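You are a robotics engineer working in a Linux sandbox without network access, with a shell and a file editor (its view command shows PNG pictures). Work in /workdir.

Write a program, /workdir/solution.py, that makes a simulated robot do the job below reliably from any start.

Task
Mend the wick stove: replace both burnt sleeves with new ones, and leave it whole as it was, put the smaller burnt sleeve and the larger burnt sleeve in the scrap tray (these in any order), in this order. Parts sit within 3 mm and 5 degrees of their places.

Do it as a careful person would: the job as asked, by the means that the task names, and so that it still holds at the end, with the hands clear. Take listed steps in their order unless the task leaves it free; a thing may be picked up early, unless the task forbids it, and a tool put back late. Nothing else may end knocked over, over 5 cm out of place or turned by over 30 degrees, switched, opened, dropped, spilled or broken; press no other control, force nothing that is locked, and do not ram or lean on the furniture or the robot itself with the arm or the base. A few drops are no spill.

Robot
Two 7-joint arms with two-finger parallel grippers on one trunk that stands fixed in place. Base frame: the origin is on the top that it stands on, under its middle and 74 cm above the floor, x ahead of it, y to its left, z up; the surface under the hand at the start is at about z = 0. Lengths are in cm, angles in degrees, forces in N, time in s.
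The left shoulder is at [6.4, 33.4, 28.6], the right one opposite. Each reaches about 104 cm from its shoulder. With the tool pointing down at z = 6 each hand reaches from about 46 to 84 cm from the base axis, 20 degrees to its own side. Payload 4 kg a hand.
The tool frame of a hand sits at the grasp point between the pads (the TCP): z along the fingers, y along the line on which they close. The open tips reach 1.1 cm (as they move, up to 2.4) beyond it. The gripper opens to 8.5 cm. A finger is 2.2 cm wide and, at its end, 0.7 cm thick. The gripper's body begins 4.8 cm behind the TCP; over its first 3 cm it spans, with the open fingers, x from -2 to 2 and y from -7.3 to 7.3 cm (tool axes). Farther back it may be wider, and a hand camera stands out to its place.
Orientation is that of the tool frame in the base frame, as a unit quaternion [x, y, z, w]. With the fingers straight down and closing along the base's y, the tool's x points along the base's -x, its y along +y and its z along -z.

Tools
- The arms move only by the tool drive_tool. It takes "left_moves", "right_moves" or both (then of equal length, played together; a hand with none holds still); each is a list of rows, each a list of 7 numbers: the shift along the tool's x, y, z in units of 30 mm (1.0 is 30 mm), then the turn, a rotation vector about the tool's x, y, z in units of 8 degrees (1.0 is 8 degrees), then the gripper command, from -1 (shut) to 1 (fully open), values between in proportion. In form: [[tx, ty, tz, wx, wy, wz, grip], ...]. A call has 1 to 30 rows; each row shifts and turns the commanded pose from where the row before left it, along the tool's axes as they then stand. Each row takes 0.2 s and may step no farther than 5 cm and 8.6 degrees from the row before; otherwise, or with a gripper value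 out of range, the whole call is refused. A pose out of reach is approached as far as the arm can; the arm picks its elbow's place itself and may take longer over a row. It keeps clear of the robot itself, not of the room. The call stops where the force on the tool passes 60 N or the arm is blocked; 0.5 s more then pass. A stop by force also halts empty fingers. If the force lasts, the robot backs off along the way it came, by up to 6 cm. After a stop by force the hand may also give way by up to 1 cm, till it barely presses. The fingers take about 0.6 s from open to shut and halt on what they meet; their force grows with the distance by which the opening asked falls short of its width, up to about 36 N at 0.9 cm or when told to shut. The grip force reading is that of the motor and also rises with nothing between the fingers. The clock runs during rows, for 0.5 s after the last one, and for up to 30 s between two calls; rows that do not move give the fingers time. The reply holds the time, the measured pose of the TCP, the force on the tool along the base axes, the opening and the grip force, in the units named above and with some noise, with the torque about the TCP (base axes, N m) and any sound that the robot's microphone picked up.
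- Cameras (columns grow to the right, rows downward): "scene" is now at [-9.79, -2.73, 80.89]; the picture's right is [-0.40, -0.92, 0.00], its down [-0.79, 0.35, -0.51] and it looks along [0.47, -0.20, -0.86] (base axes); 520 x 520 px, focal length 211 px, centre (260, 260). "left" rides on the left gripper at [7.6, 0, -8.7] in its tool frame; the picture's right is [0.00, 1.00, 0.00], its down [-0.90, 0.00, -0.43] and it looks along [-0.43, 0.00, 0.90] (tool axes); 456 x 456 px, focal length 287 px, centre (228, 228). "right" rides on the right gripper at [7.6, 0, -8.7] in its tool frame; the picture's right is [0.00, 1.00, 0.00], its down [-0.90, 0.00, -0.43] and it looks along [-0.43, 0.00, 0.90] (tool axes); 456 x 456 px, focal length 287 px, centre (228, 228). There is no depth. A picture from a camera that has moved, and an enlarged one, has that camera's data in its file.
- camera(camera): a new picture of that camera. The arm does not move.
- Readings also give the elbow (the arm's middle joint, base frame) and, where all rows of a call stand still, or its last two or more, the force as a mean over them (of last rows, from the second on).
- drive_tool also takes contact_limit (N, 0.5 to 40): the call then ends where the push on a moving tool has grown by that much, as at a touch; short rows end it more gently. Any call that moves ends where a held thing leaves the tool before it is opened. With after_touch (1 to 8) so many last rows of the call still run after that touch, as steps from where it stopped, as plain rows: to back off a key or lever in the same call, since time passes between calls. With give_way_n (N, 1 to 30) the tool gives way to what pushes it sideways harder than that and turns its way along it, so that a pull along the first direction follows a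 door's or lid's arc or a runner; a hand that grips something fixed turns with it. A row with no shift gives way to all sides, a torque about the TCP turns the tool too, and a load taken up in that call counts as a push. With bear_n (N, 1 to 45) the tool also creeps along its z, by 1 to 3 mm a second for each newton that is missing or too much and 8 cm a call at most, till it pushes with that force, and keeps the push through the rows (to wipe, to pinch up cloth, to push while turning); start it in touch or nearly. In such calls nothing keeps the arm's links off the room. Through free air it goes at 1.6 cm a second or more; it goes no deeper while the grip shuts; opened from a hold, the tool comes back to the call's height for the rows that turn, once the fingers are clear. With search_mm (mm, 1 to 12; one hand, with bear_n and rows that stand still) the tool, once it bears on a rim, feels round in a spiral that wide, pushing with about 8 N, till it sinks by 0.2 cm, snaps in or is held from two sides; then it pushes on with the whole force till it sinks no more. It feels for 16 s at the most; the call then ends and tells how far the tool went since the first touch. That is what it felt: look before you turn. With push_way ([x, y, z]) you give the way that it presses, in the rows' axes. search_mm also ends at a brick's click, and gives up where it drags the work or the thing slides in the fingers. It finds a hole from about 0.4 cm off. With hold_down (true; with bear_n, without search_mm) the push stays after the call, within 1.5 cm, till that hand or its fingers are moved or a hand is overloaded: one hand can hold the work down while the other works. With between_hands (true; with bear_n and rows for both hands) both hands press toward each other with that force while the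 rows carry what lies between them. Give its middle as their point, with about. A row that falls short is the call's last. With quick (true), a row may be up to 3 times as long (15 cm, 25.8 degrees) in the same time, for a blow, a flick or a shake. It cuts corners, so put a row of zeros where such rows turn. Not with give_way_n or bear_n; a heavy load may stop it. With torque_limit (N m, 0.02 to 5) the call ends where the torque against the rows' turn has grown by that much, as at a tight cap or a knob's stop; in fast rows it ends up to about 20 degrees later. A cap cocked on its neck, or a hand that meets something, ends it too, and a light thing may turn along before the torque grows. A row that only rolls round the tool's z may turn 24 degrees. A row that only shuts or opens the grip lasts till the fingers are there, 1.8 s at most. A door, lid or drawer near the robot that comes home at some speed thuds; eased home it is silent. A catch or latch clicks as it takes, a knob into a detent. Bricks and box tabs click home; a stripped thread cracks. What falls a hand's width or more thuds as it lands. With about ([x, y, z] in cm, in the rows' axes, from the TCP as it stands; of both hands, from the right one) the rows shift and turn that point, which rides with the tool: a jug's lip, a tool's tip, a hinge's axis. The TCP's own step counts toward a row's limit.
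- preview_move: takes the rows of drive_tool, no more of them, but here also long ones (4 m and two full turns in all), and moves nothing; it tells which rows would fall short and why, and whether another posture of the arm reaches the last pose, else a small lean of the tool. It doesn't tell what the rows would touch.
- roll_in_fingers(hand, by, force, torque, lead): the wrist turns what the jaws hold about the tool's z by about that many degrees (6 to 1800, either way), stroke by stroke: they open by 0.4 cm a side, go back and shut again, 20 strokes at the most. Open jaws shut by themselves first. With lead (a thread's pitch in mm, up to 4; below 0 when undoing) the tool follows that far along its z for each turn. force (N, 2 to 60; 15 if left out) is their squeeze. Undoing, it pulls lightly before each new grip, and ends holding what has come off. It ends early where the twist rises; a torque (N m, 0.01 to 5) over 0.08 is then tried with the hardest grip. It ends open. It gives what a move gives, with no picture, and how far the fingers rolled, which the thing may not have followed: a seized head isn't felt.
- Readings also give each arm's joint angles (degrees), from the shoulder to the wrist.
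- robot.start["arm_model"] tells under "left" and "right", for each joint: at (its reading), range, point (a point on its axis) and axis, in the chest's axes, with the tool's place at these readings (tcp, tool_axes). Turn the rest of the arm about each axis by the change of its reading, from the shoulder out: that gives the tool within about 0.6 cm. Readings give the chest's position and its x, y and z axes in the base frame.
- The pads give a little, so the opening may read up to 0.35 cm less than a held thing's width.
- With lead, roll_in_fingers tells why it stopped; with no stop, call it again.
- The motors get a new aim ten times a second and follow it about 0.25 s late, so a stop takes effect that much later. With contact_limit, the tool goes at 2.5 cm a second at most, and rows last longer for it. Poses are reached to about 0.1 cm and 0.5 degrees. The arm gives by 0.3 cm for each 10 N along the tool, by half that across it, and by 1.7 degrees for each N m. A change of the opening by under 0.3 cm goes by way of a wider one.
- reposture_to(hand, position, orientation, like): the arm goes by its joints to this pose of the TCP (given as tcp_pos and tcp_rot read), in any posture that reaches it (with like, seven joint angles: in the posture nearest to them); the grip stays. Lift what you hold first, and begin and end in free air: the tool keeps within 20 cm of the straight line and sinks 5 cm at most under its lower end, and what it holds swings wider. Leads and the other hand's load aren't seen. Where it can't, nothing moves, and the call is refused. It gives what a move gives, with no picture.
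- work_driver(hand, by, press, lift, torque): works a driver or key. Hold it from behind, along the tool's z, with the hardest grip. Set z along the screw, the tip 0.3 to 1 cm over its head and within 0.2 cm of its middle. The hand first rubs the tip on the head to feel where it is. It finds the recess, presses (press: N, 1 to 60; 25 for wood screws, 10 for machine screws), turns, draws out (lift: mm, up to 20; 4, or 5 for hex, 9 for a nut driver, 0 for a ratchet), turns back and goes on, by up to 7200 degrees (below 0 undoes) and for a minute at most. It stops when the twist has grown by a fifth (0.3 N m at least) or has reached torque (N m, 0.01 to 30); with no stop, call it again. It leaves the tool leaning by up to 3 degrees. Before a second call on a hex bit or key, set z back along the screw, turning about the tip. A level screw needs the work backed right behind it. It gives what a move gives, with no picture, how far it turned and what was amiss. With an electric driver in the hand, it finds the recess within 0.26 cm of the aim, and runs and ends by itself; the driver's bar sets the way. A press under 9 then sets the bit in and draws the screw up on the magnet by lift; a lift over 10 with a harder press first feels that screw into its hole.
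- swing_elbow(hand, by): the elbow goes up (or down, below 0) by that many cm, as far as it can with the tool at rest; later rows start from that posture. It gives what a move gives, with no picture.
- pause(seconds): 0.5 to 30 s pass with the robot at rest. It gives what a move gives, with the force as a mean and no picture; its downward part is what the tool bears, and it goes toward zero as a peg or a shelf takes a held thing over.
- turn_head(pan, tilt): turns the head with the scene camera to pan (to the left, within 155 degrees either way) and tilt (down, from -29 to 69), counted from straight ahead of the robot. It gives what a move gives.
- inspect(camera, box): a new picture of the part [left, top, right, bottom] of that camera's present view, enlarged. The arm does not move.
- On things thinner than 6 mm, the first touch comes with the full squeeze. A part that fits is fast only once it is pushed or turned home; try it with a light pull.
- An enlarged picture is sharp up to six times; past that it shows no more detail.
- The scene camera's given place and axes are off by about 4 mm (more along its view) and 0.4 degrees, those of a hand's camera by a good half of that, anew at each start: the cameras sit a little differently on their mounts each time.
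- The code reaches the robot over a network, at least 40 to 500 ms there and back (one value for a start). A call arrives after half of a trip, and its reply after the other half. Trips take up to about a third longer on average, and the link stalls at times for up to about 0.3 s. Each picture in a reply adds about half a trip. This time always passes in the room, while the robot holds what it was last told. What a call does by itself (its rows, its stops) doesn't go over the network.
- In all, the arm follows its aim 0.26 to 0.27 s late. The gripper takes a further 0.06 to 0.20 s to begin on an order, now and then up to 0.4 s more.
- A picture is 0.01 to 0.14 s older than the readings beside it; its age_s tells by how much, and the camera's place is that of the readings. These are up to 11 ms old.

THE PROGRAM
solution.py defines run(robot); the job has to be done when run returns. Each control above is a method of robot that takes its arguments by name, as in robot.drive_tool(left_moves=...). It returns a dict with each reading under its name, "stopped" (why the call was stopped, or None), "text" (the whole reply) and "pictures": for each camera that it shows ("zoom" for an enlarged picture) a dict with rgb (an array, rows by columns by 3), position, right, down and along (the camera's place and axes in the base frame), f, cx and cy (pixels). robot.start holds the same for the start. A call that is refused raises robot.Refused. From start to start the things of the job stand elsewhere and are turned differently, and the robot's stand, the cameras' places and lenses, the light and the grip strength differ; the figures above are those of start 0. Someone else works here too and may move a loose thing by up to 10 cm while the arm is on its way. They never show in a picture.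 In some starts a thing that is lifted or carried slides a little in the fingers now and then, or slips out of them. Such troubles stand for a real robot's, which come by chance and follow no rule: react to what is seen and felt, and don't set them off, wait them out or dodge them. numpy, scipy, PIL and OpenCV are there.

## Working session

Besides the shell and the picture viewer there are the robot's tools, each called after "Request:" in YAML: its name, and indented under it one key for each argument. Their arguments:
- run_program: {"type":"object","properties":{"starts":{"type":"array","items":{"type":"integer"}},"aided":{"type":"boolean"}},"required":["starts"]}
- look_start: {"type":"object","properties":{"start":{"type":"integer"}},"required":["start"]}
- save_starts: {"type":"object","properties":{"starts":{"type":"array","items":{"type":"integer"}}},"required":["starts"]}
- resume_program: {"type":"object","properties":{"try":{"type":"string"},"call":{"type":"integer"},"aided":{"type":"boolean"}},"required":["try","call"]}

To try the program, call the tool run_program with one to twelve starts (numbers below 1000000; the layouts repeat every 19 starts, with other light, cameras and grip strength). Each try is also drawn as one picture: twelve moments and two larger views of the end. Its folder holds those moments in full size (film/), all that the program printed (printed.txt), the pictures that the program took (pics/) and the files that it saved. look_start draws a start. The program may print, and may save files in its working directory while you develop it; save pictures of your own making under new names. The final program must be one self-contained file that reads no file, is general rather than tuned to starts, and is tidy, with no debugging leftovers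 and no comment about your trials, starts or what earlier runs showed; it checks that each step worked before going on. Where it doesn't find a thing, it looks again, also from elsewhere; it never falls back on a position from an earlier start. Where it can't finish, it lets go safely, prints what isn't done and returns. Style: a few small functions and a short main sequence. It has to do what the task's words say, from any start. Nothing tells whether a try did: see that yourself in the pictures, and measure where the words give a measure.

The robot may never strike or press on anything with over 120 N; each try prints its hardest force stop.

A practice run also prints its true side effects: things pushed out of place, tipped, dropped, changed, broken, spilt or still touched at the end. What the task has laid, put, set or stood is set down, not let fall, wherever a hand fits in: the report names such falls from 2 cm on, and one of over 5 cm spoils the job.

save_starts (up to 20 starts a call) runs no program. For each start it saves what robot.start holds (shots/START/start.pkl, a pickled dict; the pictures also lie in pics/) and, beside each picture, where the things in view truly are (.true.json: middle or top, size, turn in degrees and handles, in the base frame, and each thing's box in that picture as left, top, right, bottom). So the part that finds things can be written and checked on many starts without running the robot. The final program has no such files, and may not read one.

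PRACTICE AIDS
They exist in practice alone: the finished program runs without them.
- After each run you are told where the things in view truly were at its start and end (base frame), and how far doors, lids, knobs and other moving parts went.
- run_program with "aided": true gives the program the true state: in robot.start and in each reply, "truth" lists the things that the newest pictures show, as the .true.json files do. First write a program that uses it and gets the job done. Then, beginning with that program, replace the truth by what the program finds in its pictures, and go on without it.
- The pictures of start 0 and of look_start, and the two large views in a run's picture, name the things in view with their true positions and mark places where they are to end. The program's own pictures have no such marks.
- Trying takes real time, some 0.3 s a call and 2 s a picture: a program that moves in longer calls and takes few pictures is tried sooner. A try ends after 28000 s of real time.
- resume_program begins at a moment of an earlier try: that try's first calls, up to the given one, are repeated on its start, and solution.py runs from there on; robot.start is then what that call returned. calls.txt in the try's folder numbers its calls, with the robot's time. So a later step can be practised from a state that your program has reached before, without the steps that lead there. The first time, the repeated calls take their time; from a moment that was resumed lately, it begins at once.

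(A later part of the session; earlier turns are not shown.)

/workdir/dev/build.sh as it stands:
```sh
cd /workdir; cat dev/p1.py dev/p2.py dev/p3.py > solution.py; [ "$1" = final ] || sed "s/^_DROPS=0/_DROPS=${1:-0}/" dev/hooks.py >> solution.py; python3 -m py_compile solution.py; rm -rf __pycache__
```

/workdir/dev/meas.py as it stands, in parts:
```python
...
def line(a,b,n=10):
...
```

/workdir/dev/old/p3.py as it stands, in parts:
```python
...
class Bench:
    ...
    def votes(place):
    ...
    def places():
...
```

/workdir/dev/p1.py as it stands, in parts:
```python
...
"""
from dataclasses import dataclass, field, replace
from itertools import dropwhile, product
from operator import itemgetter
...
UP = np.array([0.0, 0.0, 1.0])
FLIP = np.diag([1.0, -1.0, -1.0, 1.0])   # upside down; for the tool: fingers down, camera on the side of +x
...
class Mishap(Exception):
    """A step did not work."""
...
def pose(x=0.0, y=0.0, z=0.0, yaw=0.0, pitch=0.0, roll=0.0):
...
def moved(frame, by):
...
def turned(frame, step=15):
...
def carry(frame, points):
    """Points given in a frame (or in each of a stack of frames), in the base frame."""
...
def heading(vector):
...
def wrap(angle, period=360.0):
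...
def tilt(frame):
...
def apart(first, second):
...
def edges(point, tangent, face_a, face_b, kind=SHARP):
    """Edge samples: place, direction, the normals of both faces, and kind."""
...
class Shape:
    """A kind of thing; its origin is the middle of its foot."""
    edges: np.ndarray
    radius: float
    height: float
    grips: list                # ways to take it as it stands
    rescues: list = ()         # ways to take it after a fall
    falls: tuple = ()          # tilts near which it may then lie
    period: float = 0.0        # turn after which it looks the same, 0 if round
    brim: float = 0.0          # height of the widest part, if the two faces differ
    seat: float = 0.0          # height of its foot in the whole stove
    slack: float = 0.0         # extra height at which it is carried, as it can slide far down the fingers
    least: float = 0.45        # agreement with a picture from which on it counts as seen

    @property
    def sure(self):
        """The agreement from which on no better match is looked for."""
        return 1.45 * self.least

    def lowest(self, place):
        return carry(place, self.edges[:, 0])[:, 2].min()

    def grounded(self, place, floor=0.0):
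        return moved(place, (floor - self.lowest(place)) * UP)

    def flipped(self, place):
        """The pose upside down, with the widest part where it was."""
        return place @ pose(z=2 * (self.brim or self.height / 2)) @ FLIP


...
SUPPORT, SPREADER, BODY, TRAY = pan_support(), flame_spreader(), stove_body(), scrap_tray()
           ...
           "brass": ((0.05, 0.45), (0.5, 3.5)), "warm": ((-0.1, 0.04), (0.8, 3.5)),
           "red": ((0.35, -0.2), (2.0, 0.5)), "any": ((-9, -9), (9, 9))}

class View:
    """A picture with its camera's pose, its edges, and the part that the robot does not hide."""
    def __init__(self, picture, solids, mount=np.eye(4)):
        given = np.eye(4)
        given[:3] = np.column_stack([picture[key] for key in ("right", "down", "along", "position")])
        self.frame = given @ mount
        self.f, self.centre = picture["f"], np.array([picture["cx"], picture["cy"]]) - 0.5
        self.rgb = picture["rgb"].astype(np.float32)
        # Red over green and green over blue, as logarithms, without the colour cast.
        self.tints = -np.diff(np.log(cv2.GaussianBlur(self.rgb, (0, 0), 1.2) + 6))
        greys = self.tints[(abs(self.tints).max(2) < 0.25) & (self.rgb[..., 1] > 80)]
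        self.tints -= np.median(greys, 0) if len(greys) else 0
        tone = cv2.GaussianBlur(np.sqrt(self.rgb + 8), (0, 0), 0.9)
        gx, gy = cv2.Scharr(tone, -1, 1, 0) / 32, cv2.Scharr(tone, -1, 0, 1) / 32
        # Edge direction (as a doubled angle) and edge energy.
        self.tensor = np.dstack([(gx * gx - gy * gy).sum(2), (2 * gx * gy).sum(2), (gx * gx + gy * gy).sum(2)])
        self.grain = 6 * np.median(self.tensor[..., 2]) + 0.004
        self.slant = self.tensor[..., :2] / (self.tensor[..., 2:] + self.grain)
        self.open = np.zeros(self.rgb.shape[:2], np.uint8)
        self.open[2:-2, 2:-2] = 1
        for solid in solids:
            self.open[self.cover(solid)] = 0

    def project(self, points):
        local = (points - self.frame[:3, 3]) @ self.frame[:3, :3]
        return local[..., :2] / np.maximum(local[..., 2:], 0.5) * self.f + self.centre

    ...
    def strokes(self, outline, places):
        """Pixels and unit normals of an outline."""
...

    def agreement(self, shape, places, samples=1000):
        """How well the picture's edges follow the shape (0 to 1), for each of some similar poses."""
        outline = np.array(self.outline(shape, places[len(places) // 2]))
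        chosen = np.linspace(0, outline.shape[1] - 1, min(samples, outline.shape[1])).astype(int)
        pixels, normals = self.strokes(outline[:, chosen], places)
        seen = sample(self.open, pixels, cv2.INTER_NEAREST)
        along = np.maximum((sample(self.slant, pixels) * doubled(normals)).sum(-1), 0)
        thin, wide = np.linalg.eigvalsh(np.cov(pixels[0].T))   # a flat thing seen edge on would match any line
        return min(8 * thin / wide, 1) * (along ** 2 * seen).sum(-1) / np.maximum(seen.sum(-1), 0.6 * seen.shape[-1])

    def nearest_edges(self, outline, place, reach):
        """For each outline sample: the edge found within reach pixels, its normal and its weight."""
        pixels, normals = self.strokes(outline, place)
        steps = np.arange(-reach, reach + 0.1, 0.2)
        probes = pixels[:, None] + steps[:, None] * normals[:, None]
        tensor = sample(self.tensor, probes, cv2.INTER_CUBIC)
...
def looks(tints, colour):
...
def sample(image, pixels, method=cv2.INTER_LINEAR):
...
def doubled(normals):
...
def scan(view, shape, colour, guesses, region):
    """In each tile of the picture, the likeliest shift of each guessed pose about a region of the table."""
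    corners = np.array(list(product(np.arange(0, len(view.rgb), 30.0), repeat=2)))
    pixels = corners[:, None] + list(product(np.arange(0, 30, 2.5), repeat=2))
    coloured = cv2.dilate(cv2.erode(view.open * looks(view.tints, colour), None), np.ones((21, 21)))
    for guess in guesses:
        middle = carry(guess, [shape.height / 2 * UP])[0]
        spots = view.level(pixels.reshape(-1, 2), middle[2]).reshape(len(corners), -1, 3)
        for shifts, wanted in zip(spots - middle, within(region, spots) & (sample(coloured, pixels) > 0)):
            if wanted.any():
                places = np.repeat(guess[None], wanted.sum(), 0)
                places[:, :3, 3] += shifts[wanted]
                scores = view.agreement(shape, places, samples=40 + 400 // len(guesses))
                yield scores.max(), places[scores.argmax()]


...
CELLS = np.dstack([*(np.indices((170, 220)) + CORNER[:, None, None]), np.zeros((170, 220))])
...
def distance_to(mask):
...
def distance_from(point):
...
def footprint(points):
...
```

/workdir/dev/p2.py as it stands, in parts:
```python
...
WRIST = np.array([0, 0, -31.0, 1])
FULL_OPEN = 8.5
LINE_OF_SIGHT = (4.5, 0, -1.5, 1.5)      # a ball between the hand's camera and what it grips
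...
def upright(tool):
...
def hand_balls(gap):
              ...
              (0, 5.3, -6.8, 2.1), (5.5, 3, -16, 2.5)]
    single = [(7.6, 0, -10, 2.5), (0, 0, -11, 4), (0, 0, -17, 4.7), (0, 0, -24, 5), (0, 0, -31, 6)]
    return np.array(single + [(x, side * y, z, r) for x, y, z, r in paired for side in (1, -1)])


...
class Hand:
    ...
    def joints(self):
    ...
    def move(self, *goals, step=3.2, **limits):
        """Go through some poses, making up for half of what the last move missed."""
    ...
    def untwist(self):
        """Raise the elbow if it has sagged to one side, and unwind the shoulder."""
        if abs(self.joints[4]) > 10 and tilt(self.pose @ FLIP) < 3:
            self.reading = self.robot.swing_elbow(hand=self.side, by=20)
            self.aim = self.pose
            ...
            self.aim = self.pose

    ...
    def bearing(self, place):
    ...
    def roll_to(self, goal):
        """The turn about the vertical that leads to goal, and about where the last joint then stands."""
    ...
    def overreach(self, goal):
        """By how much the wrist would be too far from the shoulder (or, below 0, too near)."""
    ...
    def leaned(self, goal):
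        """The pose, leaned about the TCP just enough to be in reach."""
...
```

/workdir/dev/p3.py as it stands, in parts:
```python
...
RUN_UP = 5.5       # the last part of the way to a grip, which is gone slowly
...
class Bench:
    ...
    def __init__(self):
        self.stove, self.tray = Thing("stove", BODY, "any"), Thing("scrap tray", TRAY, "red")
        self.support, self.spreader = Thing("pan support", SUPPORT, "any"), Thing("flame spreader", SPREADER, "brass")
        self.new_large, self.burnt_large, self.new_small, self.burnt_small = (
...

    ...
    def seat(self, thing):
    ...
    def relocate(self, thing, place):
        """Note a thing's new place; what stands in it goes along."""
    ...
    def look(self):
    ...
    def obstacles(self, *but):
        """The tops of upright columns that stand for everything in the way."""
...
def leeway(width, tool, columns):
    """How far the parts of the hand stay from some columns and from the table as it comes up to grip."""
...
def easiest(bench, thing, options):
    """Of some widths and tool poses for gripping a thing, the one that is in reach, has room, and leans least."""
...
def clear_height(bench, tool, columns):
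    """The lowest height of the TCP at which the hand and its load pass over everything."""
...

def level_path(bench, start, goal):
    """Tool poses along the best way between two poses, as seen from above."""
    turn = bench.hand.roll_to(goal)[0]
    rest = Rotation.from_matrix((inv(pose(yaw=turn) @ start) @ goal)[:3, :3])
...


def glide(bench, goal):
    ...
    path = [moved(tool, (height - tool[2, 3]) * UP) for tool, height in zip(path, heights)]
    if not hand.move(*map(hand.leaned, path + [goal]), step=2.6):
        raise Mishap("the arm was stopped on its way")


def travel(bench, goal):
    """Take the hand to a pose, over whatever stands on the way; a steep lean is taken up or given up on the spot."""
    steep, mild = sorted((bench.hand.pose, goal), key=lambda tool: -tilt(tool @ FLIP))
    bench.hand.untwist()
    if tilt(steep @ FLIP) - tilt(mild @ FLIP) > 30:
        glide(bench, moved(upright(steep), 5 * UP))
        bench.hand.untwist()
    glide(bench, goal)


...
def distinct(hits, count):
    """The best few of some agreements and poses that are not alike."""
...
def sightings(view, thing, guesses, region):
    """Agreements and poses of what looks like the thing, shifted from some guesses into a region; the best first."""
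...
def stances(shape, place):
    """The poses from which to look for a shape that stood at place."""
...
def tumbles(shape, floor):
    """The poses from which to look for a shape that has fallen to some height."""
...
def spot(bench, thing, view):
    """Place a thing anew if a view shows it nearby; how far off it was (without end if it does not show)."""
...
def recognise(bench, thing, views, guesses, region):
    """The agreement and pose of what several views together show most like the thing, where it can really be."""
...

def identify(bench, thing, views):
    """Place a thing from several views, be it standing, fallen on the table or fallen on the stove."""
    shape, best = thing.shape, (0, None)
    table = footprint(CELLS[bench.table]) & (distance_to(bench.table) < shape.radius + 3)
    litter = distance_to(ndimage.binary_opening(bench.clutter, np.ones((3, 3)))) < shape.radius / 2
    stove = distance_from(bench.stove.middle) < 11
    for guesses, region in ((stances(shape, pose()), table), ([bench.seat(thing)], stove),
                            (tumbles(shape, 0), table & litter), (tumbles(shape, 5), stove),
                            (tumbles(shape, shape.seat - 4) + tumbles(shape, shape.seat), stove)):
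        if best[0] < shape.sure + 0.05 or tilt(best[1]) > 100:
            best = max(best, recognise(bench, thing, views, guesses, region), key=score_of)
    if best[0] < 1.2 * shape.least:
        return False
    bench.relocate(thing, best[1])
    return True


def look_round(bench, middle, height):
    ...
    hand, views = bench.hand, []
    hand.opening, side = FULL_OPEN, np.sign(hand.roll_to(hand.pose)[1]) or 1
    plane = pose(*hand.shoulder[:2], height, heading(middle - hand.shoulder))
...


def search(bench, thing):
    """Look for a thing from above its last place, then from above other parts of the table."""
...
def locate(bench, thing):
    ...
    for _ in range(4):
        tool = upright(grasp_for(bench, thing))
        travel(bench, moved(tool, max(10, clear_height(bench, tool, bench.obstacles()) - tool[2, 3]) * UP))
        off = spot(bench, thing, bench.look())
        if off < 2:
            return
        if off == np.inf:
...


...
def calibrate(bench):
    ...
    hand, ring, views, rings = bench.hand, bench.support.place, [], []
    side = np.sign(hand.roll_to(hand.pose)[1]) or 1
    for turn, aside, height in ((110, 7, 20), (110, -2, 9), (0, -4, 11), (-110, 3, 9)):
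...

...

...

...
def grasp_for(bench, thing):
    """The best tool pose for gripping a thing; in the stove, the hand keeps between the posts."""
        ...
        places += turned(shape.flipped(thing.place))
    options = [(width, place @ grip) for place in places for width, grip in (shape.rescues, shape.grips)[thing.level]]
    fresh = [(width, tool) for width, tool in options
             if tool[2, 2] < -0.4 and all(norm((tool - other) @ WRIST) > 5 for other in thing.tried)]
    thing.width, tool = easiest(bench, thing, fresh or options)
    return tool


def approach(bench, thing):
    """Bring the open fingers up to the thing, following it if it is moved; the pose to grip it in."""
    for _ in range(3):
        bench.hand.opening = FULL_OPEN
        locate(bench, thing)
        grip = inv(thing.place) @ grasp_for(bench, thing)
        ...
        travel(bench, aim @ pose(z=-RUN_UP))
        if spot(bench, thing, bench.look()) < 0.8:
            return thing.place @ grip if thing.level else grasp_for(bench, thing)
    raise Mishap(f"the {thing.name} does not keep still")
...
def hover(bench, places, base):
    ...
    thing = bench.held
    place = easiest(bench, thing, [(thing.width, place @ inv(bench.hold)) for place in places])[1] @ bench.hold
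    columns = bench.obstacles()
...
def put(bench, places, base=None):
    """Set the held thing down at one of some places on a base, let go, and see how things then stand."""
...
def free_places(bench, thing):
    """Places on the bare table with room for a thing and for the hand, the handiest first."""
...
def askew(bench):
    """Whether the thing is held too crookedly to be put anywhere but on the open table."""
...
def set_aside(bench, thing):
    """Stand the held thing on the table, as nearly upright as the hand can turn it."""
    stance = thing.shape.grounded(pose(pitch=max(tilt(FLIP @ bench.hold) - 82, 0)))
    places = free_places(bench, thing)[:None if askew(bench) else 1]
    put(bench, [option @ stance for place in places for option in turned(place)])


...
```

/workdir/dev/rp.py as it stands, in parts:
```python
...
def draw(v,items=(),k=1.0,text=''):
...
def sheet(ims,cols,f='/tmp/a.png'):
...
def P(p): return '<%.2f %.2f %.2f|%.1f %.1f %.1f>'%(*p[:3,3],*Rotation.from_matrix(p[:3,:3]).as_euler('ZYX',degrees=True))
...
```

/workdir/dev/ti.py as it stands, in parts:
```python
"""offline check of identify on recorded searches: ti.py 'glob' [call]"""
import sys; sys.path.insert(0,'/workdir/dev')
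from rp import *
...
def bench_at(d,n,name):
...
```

```bash
cd /workdir && cat > /tmp/e.py <<'E'
import sys; sys.path.insert(0,'/workdir/dev'); from ed import *
sub('p1','from dataclasses import','from copy import copy\nfrom dataclasses import')
sub('p1','''        self.open = np.zeros(self.rgb.shape[:2], np.uint8)
''','''        self.favour = np.zeros(self.rgb.shape[:2], np.float32)
        self.open = np.zeros(self.rgb.shape[:2], np.uint8)
''')
sub('p1','''    def project(self, points):''','''    def favouring_holes(self):
        """The view with a leaning for perforated steel, which is as grey as the table and has faint edges."""
        tone = cv2.GaussianBlur(np.sqrt(self.rgb.mean(2) + 8), (0, 0), 0.8)
        xx, yy, xy = (cv2.Sobel(tone, -1, *order) for order in ((2, 0), (0, 2), (1, 1)))
        pits, bends = xx + yy - np.hypot(xx - yy, 2 * xy), abs(xx + yy)
        holes = (pits == cv2.dilate(pits, None)) & (pits > 3.5 * np.median(bends)) & (pits > 0.4 * cv2.dilate(bends, None))
        view = copy(self)
        view.favour = 30 * cv2.GaussianBlur(np.float32(holes & looks(self.tints, "steel")), (0, 0), 5).clip(max=0.01) - 0.12
        return view

    def project(self, points):''')
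fn('p1','agreement','''    def agreement(self, shape, places, samples=1000):
        """How well the picture's edges follow the shape (0 to 1), for each of some similar poses."""
        outline = np.array(self.outline(shape, places[len(places) // 2]))
        chosen = np.linspace(0, outline.shape[1] - 1, min(samples, outline.shape[1])).astype(int)
        pixels, normals = self.strokes(outline[:, chosen], places)
        seen = sample(self.open, pixels, cv2.INTER_NEAREST)
        along = np.maximum((sample(self.slant, pixels) * doubled(normals)).sum(-1), 0)
        inside = sample(self.favour, 0.7 * pixels + 0.3 * pixels.mean(-2, keepdims=True))
        return ((along ** 2 + inside) * seen).sum(-1) / np.maximum(seen.sum(-1), 0.6 * seen.shape[-1])

    def breadth(self, shape, place):
        """Less than 1 for a flat thing seen edge on, which would match any line."""
        thin, wide = np.linalg.eigvalsh(np.cov(self.project(carry(place, shape.edges[::5, 0])).T))
        return min(8 * thin / wide, 1)
''')
sub('p1','''                yield scores.max(), places[scores.argmax()]''','''                yield scores.max() * view.breadth(shape, places[0]), places[scores.argmax()]''')
fn('p3','identify','''def identify(bench, thing, views):
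    """Place a thing from several views, be it standing, fallen on the table or fallen on the stove."""
    shape, best = thing.shape, (0, None)
    table = footprint(CELLS[bench.table]) & (distance_to(bench.table) < shape.radius + 3)
    litter = distance_to(ndimage.binary_opening(bench.clutter, np.ones((3, 3)))) < shape.radius / 2
    stove = distance_from(bench.stove.middle) < 11
    keen = [view.favouring_holes() for view in views] if thing.colour == "steel" else views
    for stage in ((views, stances(shape, pose()), table), (views, [bench.seat(thing)], stove),
                  (keen, tumbles(shape, 0), table & litter), (keen, tumbles(shape, 5), stove),
                  (keen, tumbles(shape, shape.seat - 4) + tumbles(shape, shape.seat), stove)):
        if best[0] < shape.sure + 0.05 or tilt(best[1]) > 100:
            best = max(best, recognise(bench, thing, *stage), key=score_of)
    if best[0] < 1.2 * shape.least:
        return False
    bench.relocate(thing, best[1])
    return True
''')
E
python3 /tmp/e.py; cat > dev/ti.sh <<'E'
OMP_NUM_THREADS=1 timeout 570 python3 -u /workdir/dev/ti.py "$@" 2>&1 | cut -c1-150 | sed 's/_start/_/; s/true tilt//; s/ sleeve//; s/smaller/sm/; s/larger/lg/; s/flame //; s/pan //'
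E
sh dev/ti.sh '01[34]*' new; python3 dev/rp.py 013_start9 32 34 36 014_start5 227 229 231 014_start18 214 216
```

```text
013_1 #139 sm new  0 [ 33. -20.   4.] -> tilt 0 err 0.2  [0.72/0] 2s
013_1 #185 lg new  0 [ 39. -24.   3.] -> tilt 0 err 0.2  [0.73/0] 2s
013_4 #129 sm new  0 [ 27. -15.   4.] -> tilt 0 err 0.1  [0.68/0 0.40/18 0.86/0] 29s
013_4 #177 lg new  0 [ 50. -30.   3.] -> tilt 0 err 0.1  [0.72/0] 3s
014_1 #123 sm new  90 [ 22. -19.   2.] -> tilt 88 err 1.3  [- - 0.74/1] 26s
014_18 #210 lg new  0 [10.  2.  3.] -> tilt 89 err 15.7  [- - 0.73/16] 42s
014_5 #226 lg new  0 [ 45. -42.   3.] -> NONE  [0.45/26 - - 0.40/50 0.46/46] 57s
```

View /tmp/a.png

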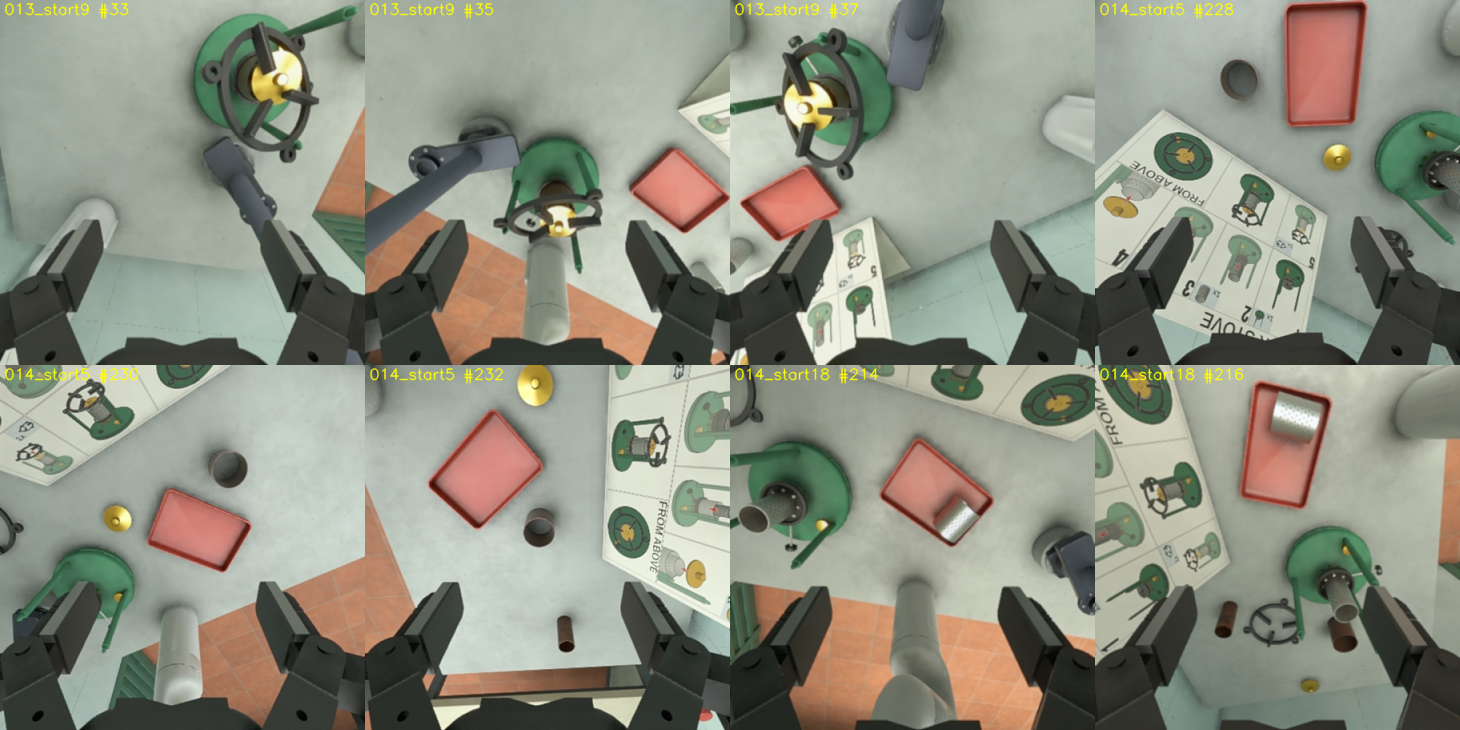

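```bash
cd /workdir && cat > /tmp/t.py <<'E'
import sys; sys.path.insert(0,'/workdir/dev')
from ti import *
def scaled(v,k):
    p=dict(zip(("right","down","along","position"),v.frame[:3].T)); p.update(rgb=cv2.resize(v.rgb,None,fx=k,fy=k,interpolation=cv2.INTER_AREA),f=v.f*k,cx=(v.centre[0]+.5)*k,cy=(v.centre[1]+.5)*k)
    w=View(p,[]); w.open=cv2.resize(v.open,w.open.shape,interpolation=0); return w
b,th,vs,t=bench_at('013_start9',31,'pan support'); print(t)
stove=distance_from(b.stove.middle)<11; G=tumbles(SUPPORT,15.6)+tumbles(SUPPORT,19.6); print(len(G))
for k in (1,.6):
  for v in vs:
    t0=time.time(); v=scaled(v,k); h=sorted(scan(v,SUPPORT,'any',G,stove),key=score_of)[::-1]; t1=time.time()
    print(k,'scan',['%.2f %s'%(s,P(p)) for s,p in distinct(h,2)],'%.0fs'%(t1-t0))
    s=sightings(v,replace(th,shape=replace(SUPPORT,least=.2)),G,stove); print('   ',['%.2f %s'%(s,P(p)) for s,p in s[:2]],'%.0fs'%(time.time()-t1))
E
OMP_NUM_THREADS=1 python3 /tmp/t.py
```

```text
{'name': 'pan support', 'centre': [12.5, -8.6, 19.6], 'size': [15.5, 15.8, 2.0], 'yaw': -40.0, 'tilt': 34, 'foot_top_z': [12.6, 26.6]}
114
1 scan ['0.39 <13.70 -5.75 20.22|89.7 42.0 0.0>', '0.33 <13.83 -6.35 21.27|-50.0 14.0 -0.0>'] 17s
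    ['0.35 <14.68 -7.19 18.56|14.3 5.1 165.1>', '0.34 <14.68 -7.41 17.74|30.2 10.6 -12.0>'] 13s
1 scan ['0.33 <12.50 -2.13 21.27|-50.0 14.0 -0.0>', '0.33 <13.57 -2.13 20.22|67.3 42.0 -0.0>'] 5s
    ['0.34 <12.84 -2.45 18.09|83.3 31.7 173.0>', '0.34 <11.81 -2.80 19.69|83.6 32.0 155.6>'] 8s
1 scan ['0.36 <3.23 -4.54 21.45|-77.0 58.0 0.0>', '0.33 <16.42 -14.50 21.45|-165.4 58.0 0.0>'] 9s
    ['0.28 <19.56 -15.24 21.25|49.0 53.5 161.3>', '0.28 <10.49 -6.35 19.03|114.9 10.8 -159.3>'] 13s
0.6 scan ['0.38 <13.62 -5.82 20.22|89.7 42.0 0.0>', '0.35 <13.80 -6.36 21.27|-50.0 14.0 -0.0>'] 4s
    ['0.36 <13.78 -7.27 17.28|120.0 16.7 -174.8>', '0.36 <14.75 -7.20 18.37|106.5 17.1 -168.7>'] 7s
0.6 scan ['0.36 <11.84 -6.81 18.84|-104.4 28.0 0.0>', '0.35 <12.80 -1.73 18.84|95.9 28.0 0.0>'] 2s
    ['0.36 <12.81 -2.40 18.24|84.0 29.3 173.2>', '0.35 <11.85 -2.75 19.70|83.8 33.5 154.9>'] 6s
0.6 scan ['0.36 <10.82 -10.10 20.22|-68.6 42.0 -0.0>', '0.32 <12.76 -7.86 20.22|-68.6 42.0 -0.0>'] 5s
    ['0.39 <11.92 -8.64 18.12|-139.5 19.5 -20.6>', '0.36 <11.89 -9.07 18.85|-140.7 19.1 159.1>'] 7s
```

```bash
cd /workdir && cat > /tmp/t.py <<'E'
import sys; sys.path.insert(0,'/workdir/dev')
from ti import *
ims=[]
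for c in (('013_start9',31),('014_start13',31),('013_start7',30),('013_start10',32)):
  b,th,vs,t=bench_at(*c,'pan support')
  for v in vs[::2]:
    tone=cv2.GaussianBlur(np.log(v.rgb.max(2)+15),(0,0),1)
    d=(cv2.morphologyEx(tone,cv2.MORPH_BLACKHAT,np.ones((21,21)))>0.4)&(abs(v.tints).max(2)<.25)&(v.open>0)
    im=draw(v); im[d]=(255,0,255); ims.append(cv2.resize(im[:340],None,fx=.8,fy=.8))
sheet(ims,4)
E
OMP_NUM_THREADS=1 python3 /tmp/t.py
```

```text
(no output)
```

View /tmp/a.png

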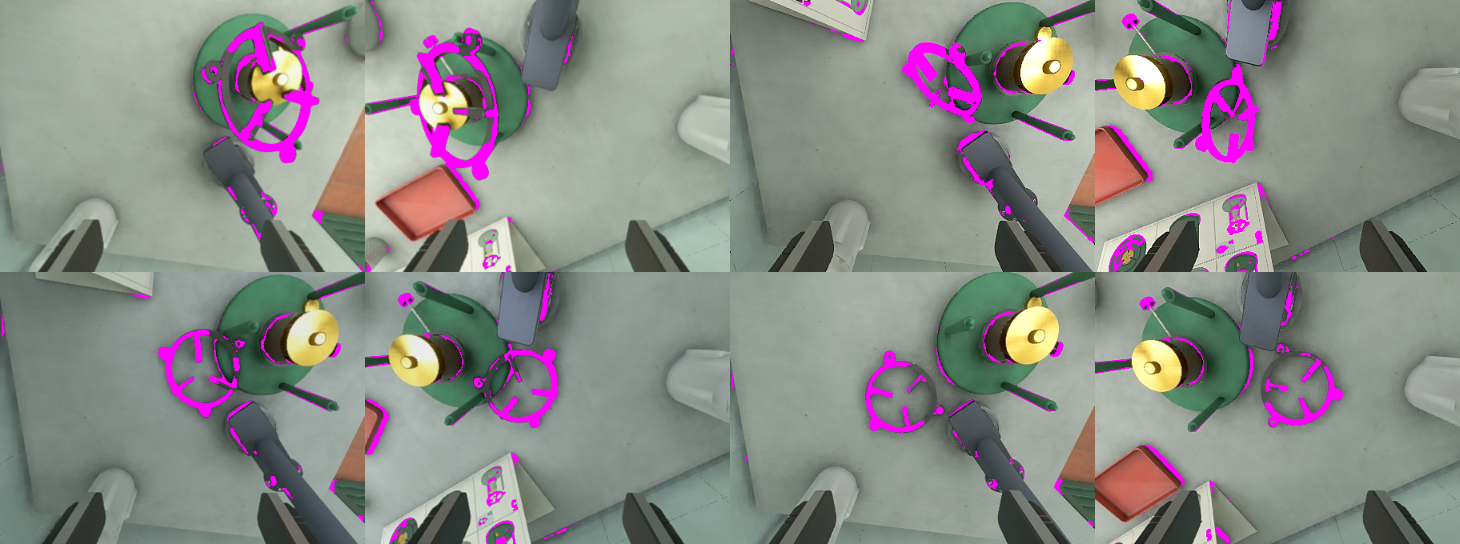

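```bash
cd /workdir && cat > /tmp/e.py <<'E'
import sys; sys.path.insert(0,'/workdir/dev'); from ed import *
fn('p1','favouring_holes','''    def perforated(self):
        """How densely small holes lie round each pixel (0 to 1); they tell a new sleeve from the grey table."""
        tone = cv2.GaussianBlur(np.sqrt(self.rgb.mean(2) + 8), (0, 0), 0.8)
        xx, yy, xy = (cv2.Sobel(tone, -1, *order) for order in ((2, 0), (0, 2), (1, 1)))
        pits, bends = xx + yy - np.hypot(xx - yy, 2 * xy), abs(xx + yy)
        holes = pits >= np.maximum(cv2.dilate(np.maximum(pits, 0.4 * bends), None), 3.5 * np.median(bends))
        return cv2.GaussianBlur(np.float32(100) * (holes & looks(self.tints, "steel")), (0, 0), 5).clip(max=1)

    def wiry(self):
        """How near each pixel is to something thin, dark and grey (0 to 1)."""
        tone = cv2.GaussianBlur(np.log(self.rgb.max(2) + 15), (0, 0), 1)
        dark = (cv2.morphologyEx(tone, cv2.MORPH_BLACKHAT, np.ones((21, 21))) > 0.3) & (abs(self.tints).max(2) < 0.25)
        return np.float32(1 - distance_to(dark) / 6).clip(0)

    def favouring(self, colour):
        """The view, with a leaning for the surface of the things that have no colour to go by."""
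        view = copy(self)
        if colour in ("steel", "iron"):
            view.favour = 0.3 * self.perforated() - 0.1 if colour == "steel" else 0.6 * self.wiry() - 0.45
        return view
''')
sub('p1','''        inside = sample(self.favour, 0.7 * pixels + 0.3 * pixels.mean(-2, keepdims=True))
        return ((along ** 2 + inside) * seen).sum(-1) / np.maximum(seen.sum(-1), 0.6 * seen.shape[-1])''','''        votes = (along ** 2 + sample(self.favour, pixels)) * seen
        return votes.sum(-1) / np.maximum(seen.sum(-1), 0.6 * seen.shape[-1])''')
sub('p1','"any": ((-9, -9), (9, 9))}','"iron": ((-9, -9), (9, 9))}')
sub('p3','BODY, "any"','BODY, "iron"'); sub('p3','SUPPORT, "any"','SUPPORT, "iron"')
sub('p3','[view.favouring_holes() for view in views] if thing.colour == "steel" else views','[view.favouring(thing.colour) for view in views]')
E
python3 /tmp/e.py; sh dev/ti.sh '01[34]*' support; sh dev/ti.sh '014*' new
```

```text
013_10 #32 support  180 [14.  8.  1.] -> tilt 180 err 1.1  [0.67/1 - 0.76/1 - -] 105s
013_11 #32 support  15 [14.  6.  2.] -> tilt 15 err 1.0  [0.65/2 - 0.78/1] 46s
013_11 #228 support  0 [24. 25.  1.] -> tilt 0 err 1.1  [0.72/1] 7s
013_7 #30 support  21 [16.  2.  3.] -> tilt 20 err 1.0  [0.63/2 - 0.74/1] 45s
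013_9 #31 support  34 [12. -9. 20.] -> tilt 34 err 1.0  [- - - - 0.65/1] 99s
014_10 #31 support  4 [ 13. -10.  18.] -> tilt 4 err 1.0  [- 0.37/3 - - 0.73/1] 95s
014_13 #31 support  64 [17. -0.  6.] -> tilt 64 err 1.0  [- - 0.67/1] 44s
014_15 #45 support  0 [16.  9.  1.] -> tilt 0 err 1.0  [0.66/1] 11s
014_1 #123 sm new  90 [ 22. -19.   2.] -> tilt 88 err 1.3  [- - 0.67/1 0.46/2 0.48/25] 56s
014_18 #210 lg new  0 [10.  2.  3.] -> tilt 83 err 12.0  [- - 0.58/12 - 0.48/55] 42s
014_5 #226 lg new  0 [ 45. -42.   3.] -> NONE  [0.45/26 - - 0.25/50 0.48/46] 35s
```

```bash
cd /workdir && python3 - <<'E'
import glob,re,numpy as np
o=[];mx=[]
for f in glob.glob('runs/01[1-4]*/log.txt'):
    prev=None
    for l in open(f):
        m=re.search(r'#\d+ (\w+) .*\|(\S+) (\S+) (\S+)>.* J ((?:-?\d+ ){7})',l)
        if not m: continue
        J=np.array(m[5].split(),float); s=abs(np.sin(np.radians(J[1]))*np.sin(np.radians(J[2])))
        if m[1]=='swing': o.append((prev,s))
        if m[1]=='repos': print(f,l[:120])
        if abs(float(m[3]))<25: mx.append((abs(J[2]),f,l.strip()[:110]))
        prev=s
o=np.array(o)
for a in np.arange(0,.8,.05):
    k=(o[:,0]>=a)&(o[:,0]<a+.05)
    if k.any(): print('%.2f'%a,k.sum(),(o[k,1]<o[k,0]-.02).sum(),o[k,1].mean().round(2))
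for m in sorted(mx)[::-1][:40:8]: print(m)
E
```

```text
runs/014_start5/log.txt    #412 repos t 1581.5 <12.57 -8.32 42.08|-39.2 0.3 -0.2> F 0 0 0 gap 8.54 J 76 -8 2 93 0 95 -114 

runs/014_start1/log.txt    #10 repos t 61.0 <9.65 -11.71 36.17|-35.0 -0.1 -0.2> F -1 -1 1 gap 8.52 J 79 -13 -1 108 0 86 -114 

runs/012_start3/log.txt    #8 repos t 55.1 <14.94 -4.84 39.64|-36.1 0.2 0.2> F 0 0 0 gap 8.5 J -42 3 -115 92 3 90 -109 

runs/012_start3/log.txt    #13 repos t 71.2 <10.03 -11.58 36.01|-36.8 -0.1 -0.2> F -1 0 0 gap 8.5 J 75 -13 -3 108 -1 85 -115 

runs/014_start15/log.txt   #18 repos t 87.7 <37.97 -39.57 43.99|-10.7 0.2 0.1> F 0 0 0 gap 8.54 J 93 -3 104 82 2 98 0 

runs/014_start15/log.txt    #23 repos t 111.7 <38.01 -39.55 44.24|-125.7 0.0 0.2> F 1 0 -1 gap 8.54 J 89 -2 101 81 2 98 -114 

runs/014_start15/log.txt    #28 repos t 128.6 <14.99 -11.37 36.00|-14.6 -0.3 0.2> F -1 0 0 gap 2.83 J 45 -11 -18 106 -3 85 -76 

runs/012_start16/log.txt    #11 repos t 61.3 <9.86 -11.44 35.98|-35.6 -0.1 0.0> F 0 -1 -1 gap 8.54 J 76 -13 -2 108 0 85 -114 

0.00 12 0 0.14
0.05 7 0 0.09
0.10 32 0 0.13
0.15 60 23 0.14
0.20 56 41 0.14
0.25 46 46 0.17
0.30 30 30 0.18
0.35 14 14 0.2
0.40 9 9 0.16
0.45 4 3 0.31
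0.50 4 4 0.17
0.55 1 1 0.21
0.70 1 1 0.11
(np.float64(147.0), 'runs/012_start3/log.txt', '#12 drive t 64.0 <10.05 -11.60 36.04|-36.6 0.3 0.0> F 1 0 0 gap 8.5 J -60 15 -147 107 8 86 -125')
(np.float64(130.0), 'runs/012_start3/log.txt', '#9 drive t 58.2 <10.29 -11.51 28.54|-36.6 0.3 0.0> F 0 0 -1 gap 8.5 J -41 16 -130 119 12 72 -130')
(np.float64(119.0), 'runs/012_start3/log.txt', '#7 drive t 48.8 <14.96 -4.79 39.68|-36.0 0.3 0.0> F 0 -1 0 gap 8.5 J -48 2 -119 91 2 90 -107')
(np.float64(101.0), 'runs/014_start15/log.txt', '#23 repos t 111.7 <38.01 -39.55 44.24|-125.7 0.0 0.2> F 1 0 -1 gap 8.54 J 89 -2 101 81 2 98 -114')
(np.float64(86.0), 'runs/014_start12/log.txt', '#223 drive t 513.6 <49.60 -34.79 14.10|-28.4 0.1 -0.1> F 0 0 -1 gap 7.85 J -45 62 -86 101 -118 -81 99  !! the ')
```

```bash
cd /workdir && cat > /tmp/e.py <<'E'
import sys; sys.path.insert(0,'/workdir/dev'); from ed import *
sub('p1','''        self.favour = np.zeros(self.rgb.shape[:2], np.float32)
''','''        self.favour, self.inset = np.zeros(self.rgb.shape[:2], np.float32), 0
''')
fn('p1','favouring','''    def favouring(self, colour):
        """The view, with a bonus inside the outline for the surface of those things that have no colour to go by."""
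        view = copy(self)
        if colour == "steel":
            view.favour, view.inset = 0.3 * self.perforated() - 0.12, 0.3
        if colour == "iron":
            view.favour = 0.6 * self.wiry() - 0.45
        return view
''')
sub('p1','''        votes = (along ** 2 + sample(self.favour, pixels)) * seen
        return votes.sum(-1) / np''','''        bonus = sample(self.favour, pixels + self.inset * (pixels.mean(-2, keepdims=True) - pixels))
        return ((along ** 2 + bonus) * seen).sum(-1) / np''')
sub('p3','if best[0] < shape.sure + 0.05 or tilt(best[1]) > 100:','if best[0] < 0.7 or tilt(best[1]) > 100:')
# robot
sub('p2','FULL_OPEN = 8.5','UPPER_ARM, FOREARM, FULL_OPEN = 42.1, 31.4, 8.5')
sub('p2','(0, 0, -11, 4)','(0, 0, -11, 4), (-2.9, 0, -10, 2.5)')
sub('p2','''        if abs(self.joints[4]) > 10 and tilt(self.pose @ FLIP) < 3:''','''        if abs(np.sin(np.radians(self.joints[1:3])).prod()) > 0.2:''')
fn('p2','roll_to','''    def roll(self, tool):
        """About where the last joint stands in an upright pose."""
        return wrap(heading(tool[:, 1]) + 90 - self.bearing(tool))

    def turn_to(self, goal):
        """The turn about the vertical that leads to goal within the range of the last joint."""
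        joint = self.roll_sign * self.joints[6]
        joint += wrap(self.roll(self.pose) - joint)
        return self.roll(goal) - joint + wrap(self.bearing(goal) - self.bearing(self.pose))

    def strain(self, tool):
        """How awkward a pose is with the elbow up: the wrist rolled or bent far, or the forearm twisted."""
        reach = (tool @ WRIST)[:3] - self.shoulder
        corner = (reach @ reach + FOREARM ** 2 - UPPER_ARM ** 2) / (2 * norm(reach) * FOREARM)
        dip = np.degrees(np.arccos(np.clip(corner, -1, 1)) - np.arcsin(reach[2] / norm(reach)))
        wrist = inv(pose(yaw=heading(reach), pitch=dip - 90)) @ tool @ FLIP
        twist, bend, roll = abs(Rotation.from_matrix(wrist[:3, :3]).as_euler("ZYZ", degrees=True))
        roll = max(roll if twist < 135 else 180 - roll, abs(self.roll(tool)))
        return (0.002 * roll + 0.01 * max(roll - 115, 0) ** 2 + max(bend - 108, 0)
                + tilt(tool @ FLIP) * np.interp(twist, (0, 90, 115, 155, 172), (0, 0.15, 0.4, 0.4, 0.03)))
''')
fn('p3','easiest','''def easiest(bench, thing, places, ways):
    """Of some places of a thing and ways to grip it, the pair that is in reach, has room, and leans least."""
    hand, columns = bench.hand, bench.obstacles(thing)

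    def effort(place, width, grip):
        tool = place @ grip
        gaps, lean = leeway(width, tool, columns), tilt(tool @ FLIP)
        stretch = max(abs(hand.overreach(tool)), abs(hand.overreach(moved(tool, RUN_UP * UP))))
        return (5 * stretch + hand.strain(tool) + 0.003 * abs(hand.turn_to(tool)) + 0.02 * apart(tool, hand.pose)
                + 0.13 * lean + 0.001 * lean ** 2 + 0.002 * tilt(grip @ FLIP) ** 2 + 0.4 * tilt(place) * bool(bench.held)
                + 25 * sum(norm((tool - other) @ WRIST) < 5 for other in thing.tried)
                - gaps.min() - 3 * gaps.mean() - 15 * min(gaps.min(), 0))

    place, thing.width, grip = min(((place, *way) for place in places for way in ways), key=lambda option: effort(*option))
    if leeway(thing.width, place @ grip, columns).min() < -2:
        raise Mishap(f"there is no room for the hand with the {thing.name}")
    return place @ grip
''')
sub('p3','turn = bench.hand.roll_to(goal)[0]','turn = bench.hand.turn_to(goal)')
sub('p3','''    if not hand.move(*map(hand.leaned, path + [goal]), step=2.6):
        raise Mishap("the arm was stopped on its way")
''','''    for _, leg in groupby(map(hand.leaned, path + [goal]), key=lambda tool: tilt(tool @ FLIP) // 27):
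        if not hand.move(*leg, step=2.6) and (hand.reading["stopped"] or apart(hand.pose, goal) > 8):
            raise Mishap("the arm was stopped on its way")
        hand.raise_elbow()
''')
sub('p1','import dropwhile, product','import dropwhile, groupby, product')
fn('p2','untwist','''    def raise_elbow(self):
        if abs(np.sin(np.radians(self.joints[1:3])).prod()) > 0.22:
            self.reading = self.robot.swing_elbow(hand=self.side, by=20)
            self.aim = self.pose

    def untwist(self):
        """Unwind the shoulder if the upper arm has turned round, and the hand is empty."""
        if abs(self.joints[2]) > 100 and self.opening:
            self.move(self.leaned(moved(self.pose, max(36 - self.pose[2, 3], 0) * UP)))
            elbow, wrist, roll = self.joints[3], abs(self.joints[5]), self.joints[6]
            like = [float(self.roll_sign * self.bearing(self.pose)), 180 - elbow - wrist, 0, elbow, 0, wrist, roll]
            self.reading = self.robot.reposture_to(hand=self.side, position=self.reading[self.side + "_tcp_pos"],
                                                   orientation=self.reading[self.side + "_tcp_rot"], like=like)
            self.aim = self.pose
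''')
fn('p3','travel','''def travel(bench, goal):
    """Take the hand to a pose, over whatever stands on the way; a steep lean is taken up or given up on the spot."""
    hand = bench.hand
    hand.untwist()
    for tool in (hand.pose, goal) if norm((hand.pose - goal) @ WRIST) > 16 else ():
        if tilt(tool @ FLIP) > 30:
            glide(bench, overhead(bench, tool, 5))
    glide(bench, goal)
''')
sub('p3','''def level_path(''','''def overhead(bench, tool, rise):
    """The pose set upright and raised by so much, or till it is clear of everything."""
    tool = upright(tool)
    return moved(tool, max(rise, clear_height(bench, tool, bench.obstacles()) - tool[2, 3]) * UP)


def level_path(''')
sub('p3','''        tool = upright(grasp_for(bench, thing))
        travel(bench, moved(tool, max(10, clear_height(bench, tool, bench.obstacles()) - tool[2, 3]) * UP))
''','''        travel(bench, overhead(bench, grasp_for(bench, thing), 10))
''')
sub('p3','hand.opening, side = FULL_OPEN, np.sign(hand.roll_to(hand.pose)[1]) or 1','hand.opening, side = FULL_OPEN, np.copysign(1, hand.roll_sign * hand.joints[6])')
sub('p3','    side = np.sign(hand.roll_to(hand.pose)[1]) or 1','    side = np.copysign(1, hand.roll_sign * hand.joints[6])')
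sub('p3','''    options = [(width, place @ grip) for place in places for width, grip in (shape.rescues, shape.grips)[thing.level]]
    fresh = [(width, tool) for width, tool in options
             if tool[2, 2] < -0.4 and all(norm((tool - other) @ WRIST) > 5 for other in thing.tried)]
    thing.width, tool = easiest(bench, thing, fresh or options)
    return tool
''','''    return easiest(bench, thing, places, shape.grips if thing.level else shape.rescues)
''')
sub('p3','easiest(bench, thing, [(thing.width, place @ inv(bench.hold)) for place in places])[1] @ bench.hold','easiest(bench, thing, places, [(thing.width, inv(bench.hold))]) @ bench.hold')
sub('p3','''    for _ in range(3):
        bench.hand.opening = FULL_OPEN
        locate''','''    for again in range(3):
        bench.hand.opening = FULL_OPEN
        locate''')
sub('p3','''        if spot(bench, thing, bench.look()) < 0.8:
''','''        off = spot(bench, thing, bench.look())
        if off < 0.8 or again and off == np.inf:   # seen twice from above, it is merely hidden from here
''')
sub('p3','''    stance = thing.shape.grounded(pose(pitch=max(tilt(FLIP @ bench.hold) - 82, 0)))
    places = free_places(bench, thing)[:None if askew(bench) else 1]
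    put(bench, [option @ stance for place in places for option in turned(place)])
''','''    tips = {max(tilt(FLIP @ bench.hold) - lean, 0) for lean in (82, 72, 62)}
    places = free_places(bench, thing)[:None if askew(bench) else 1]
    put(bench, [option @ thing.shape.grounded(pose(pitch=tip))
                for tip in tips for place in places for option in turned(place)])
''')
E
python3 /tmp/e.py; grep -n roll_to dev/*.py; sh dev/build.sh 4
```

```text
(no output)
```

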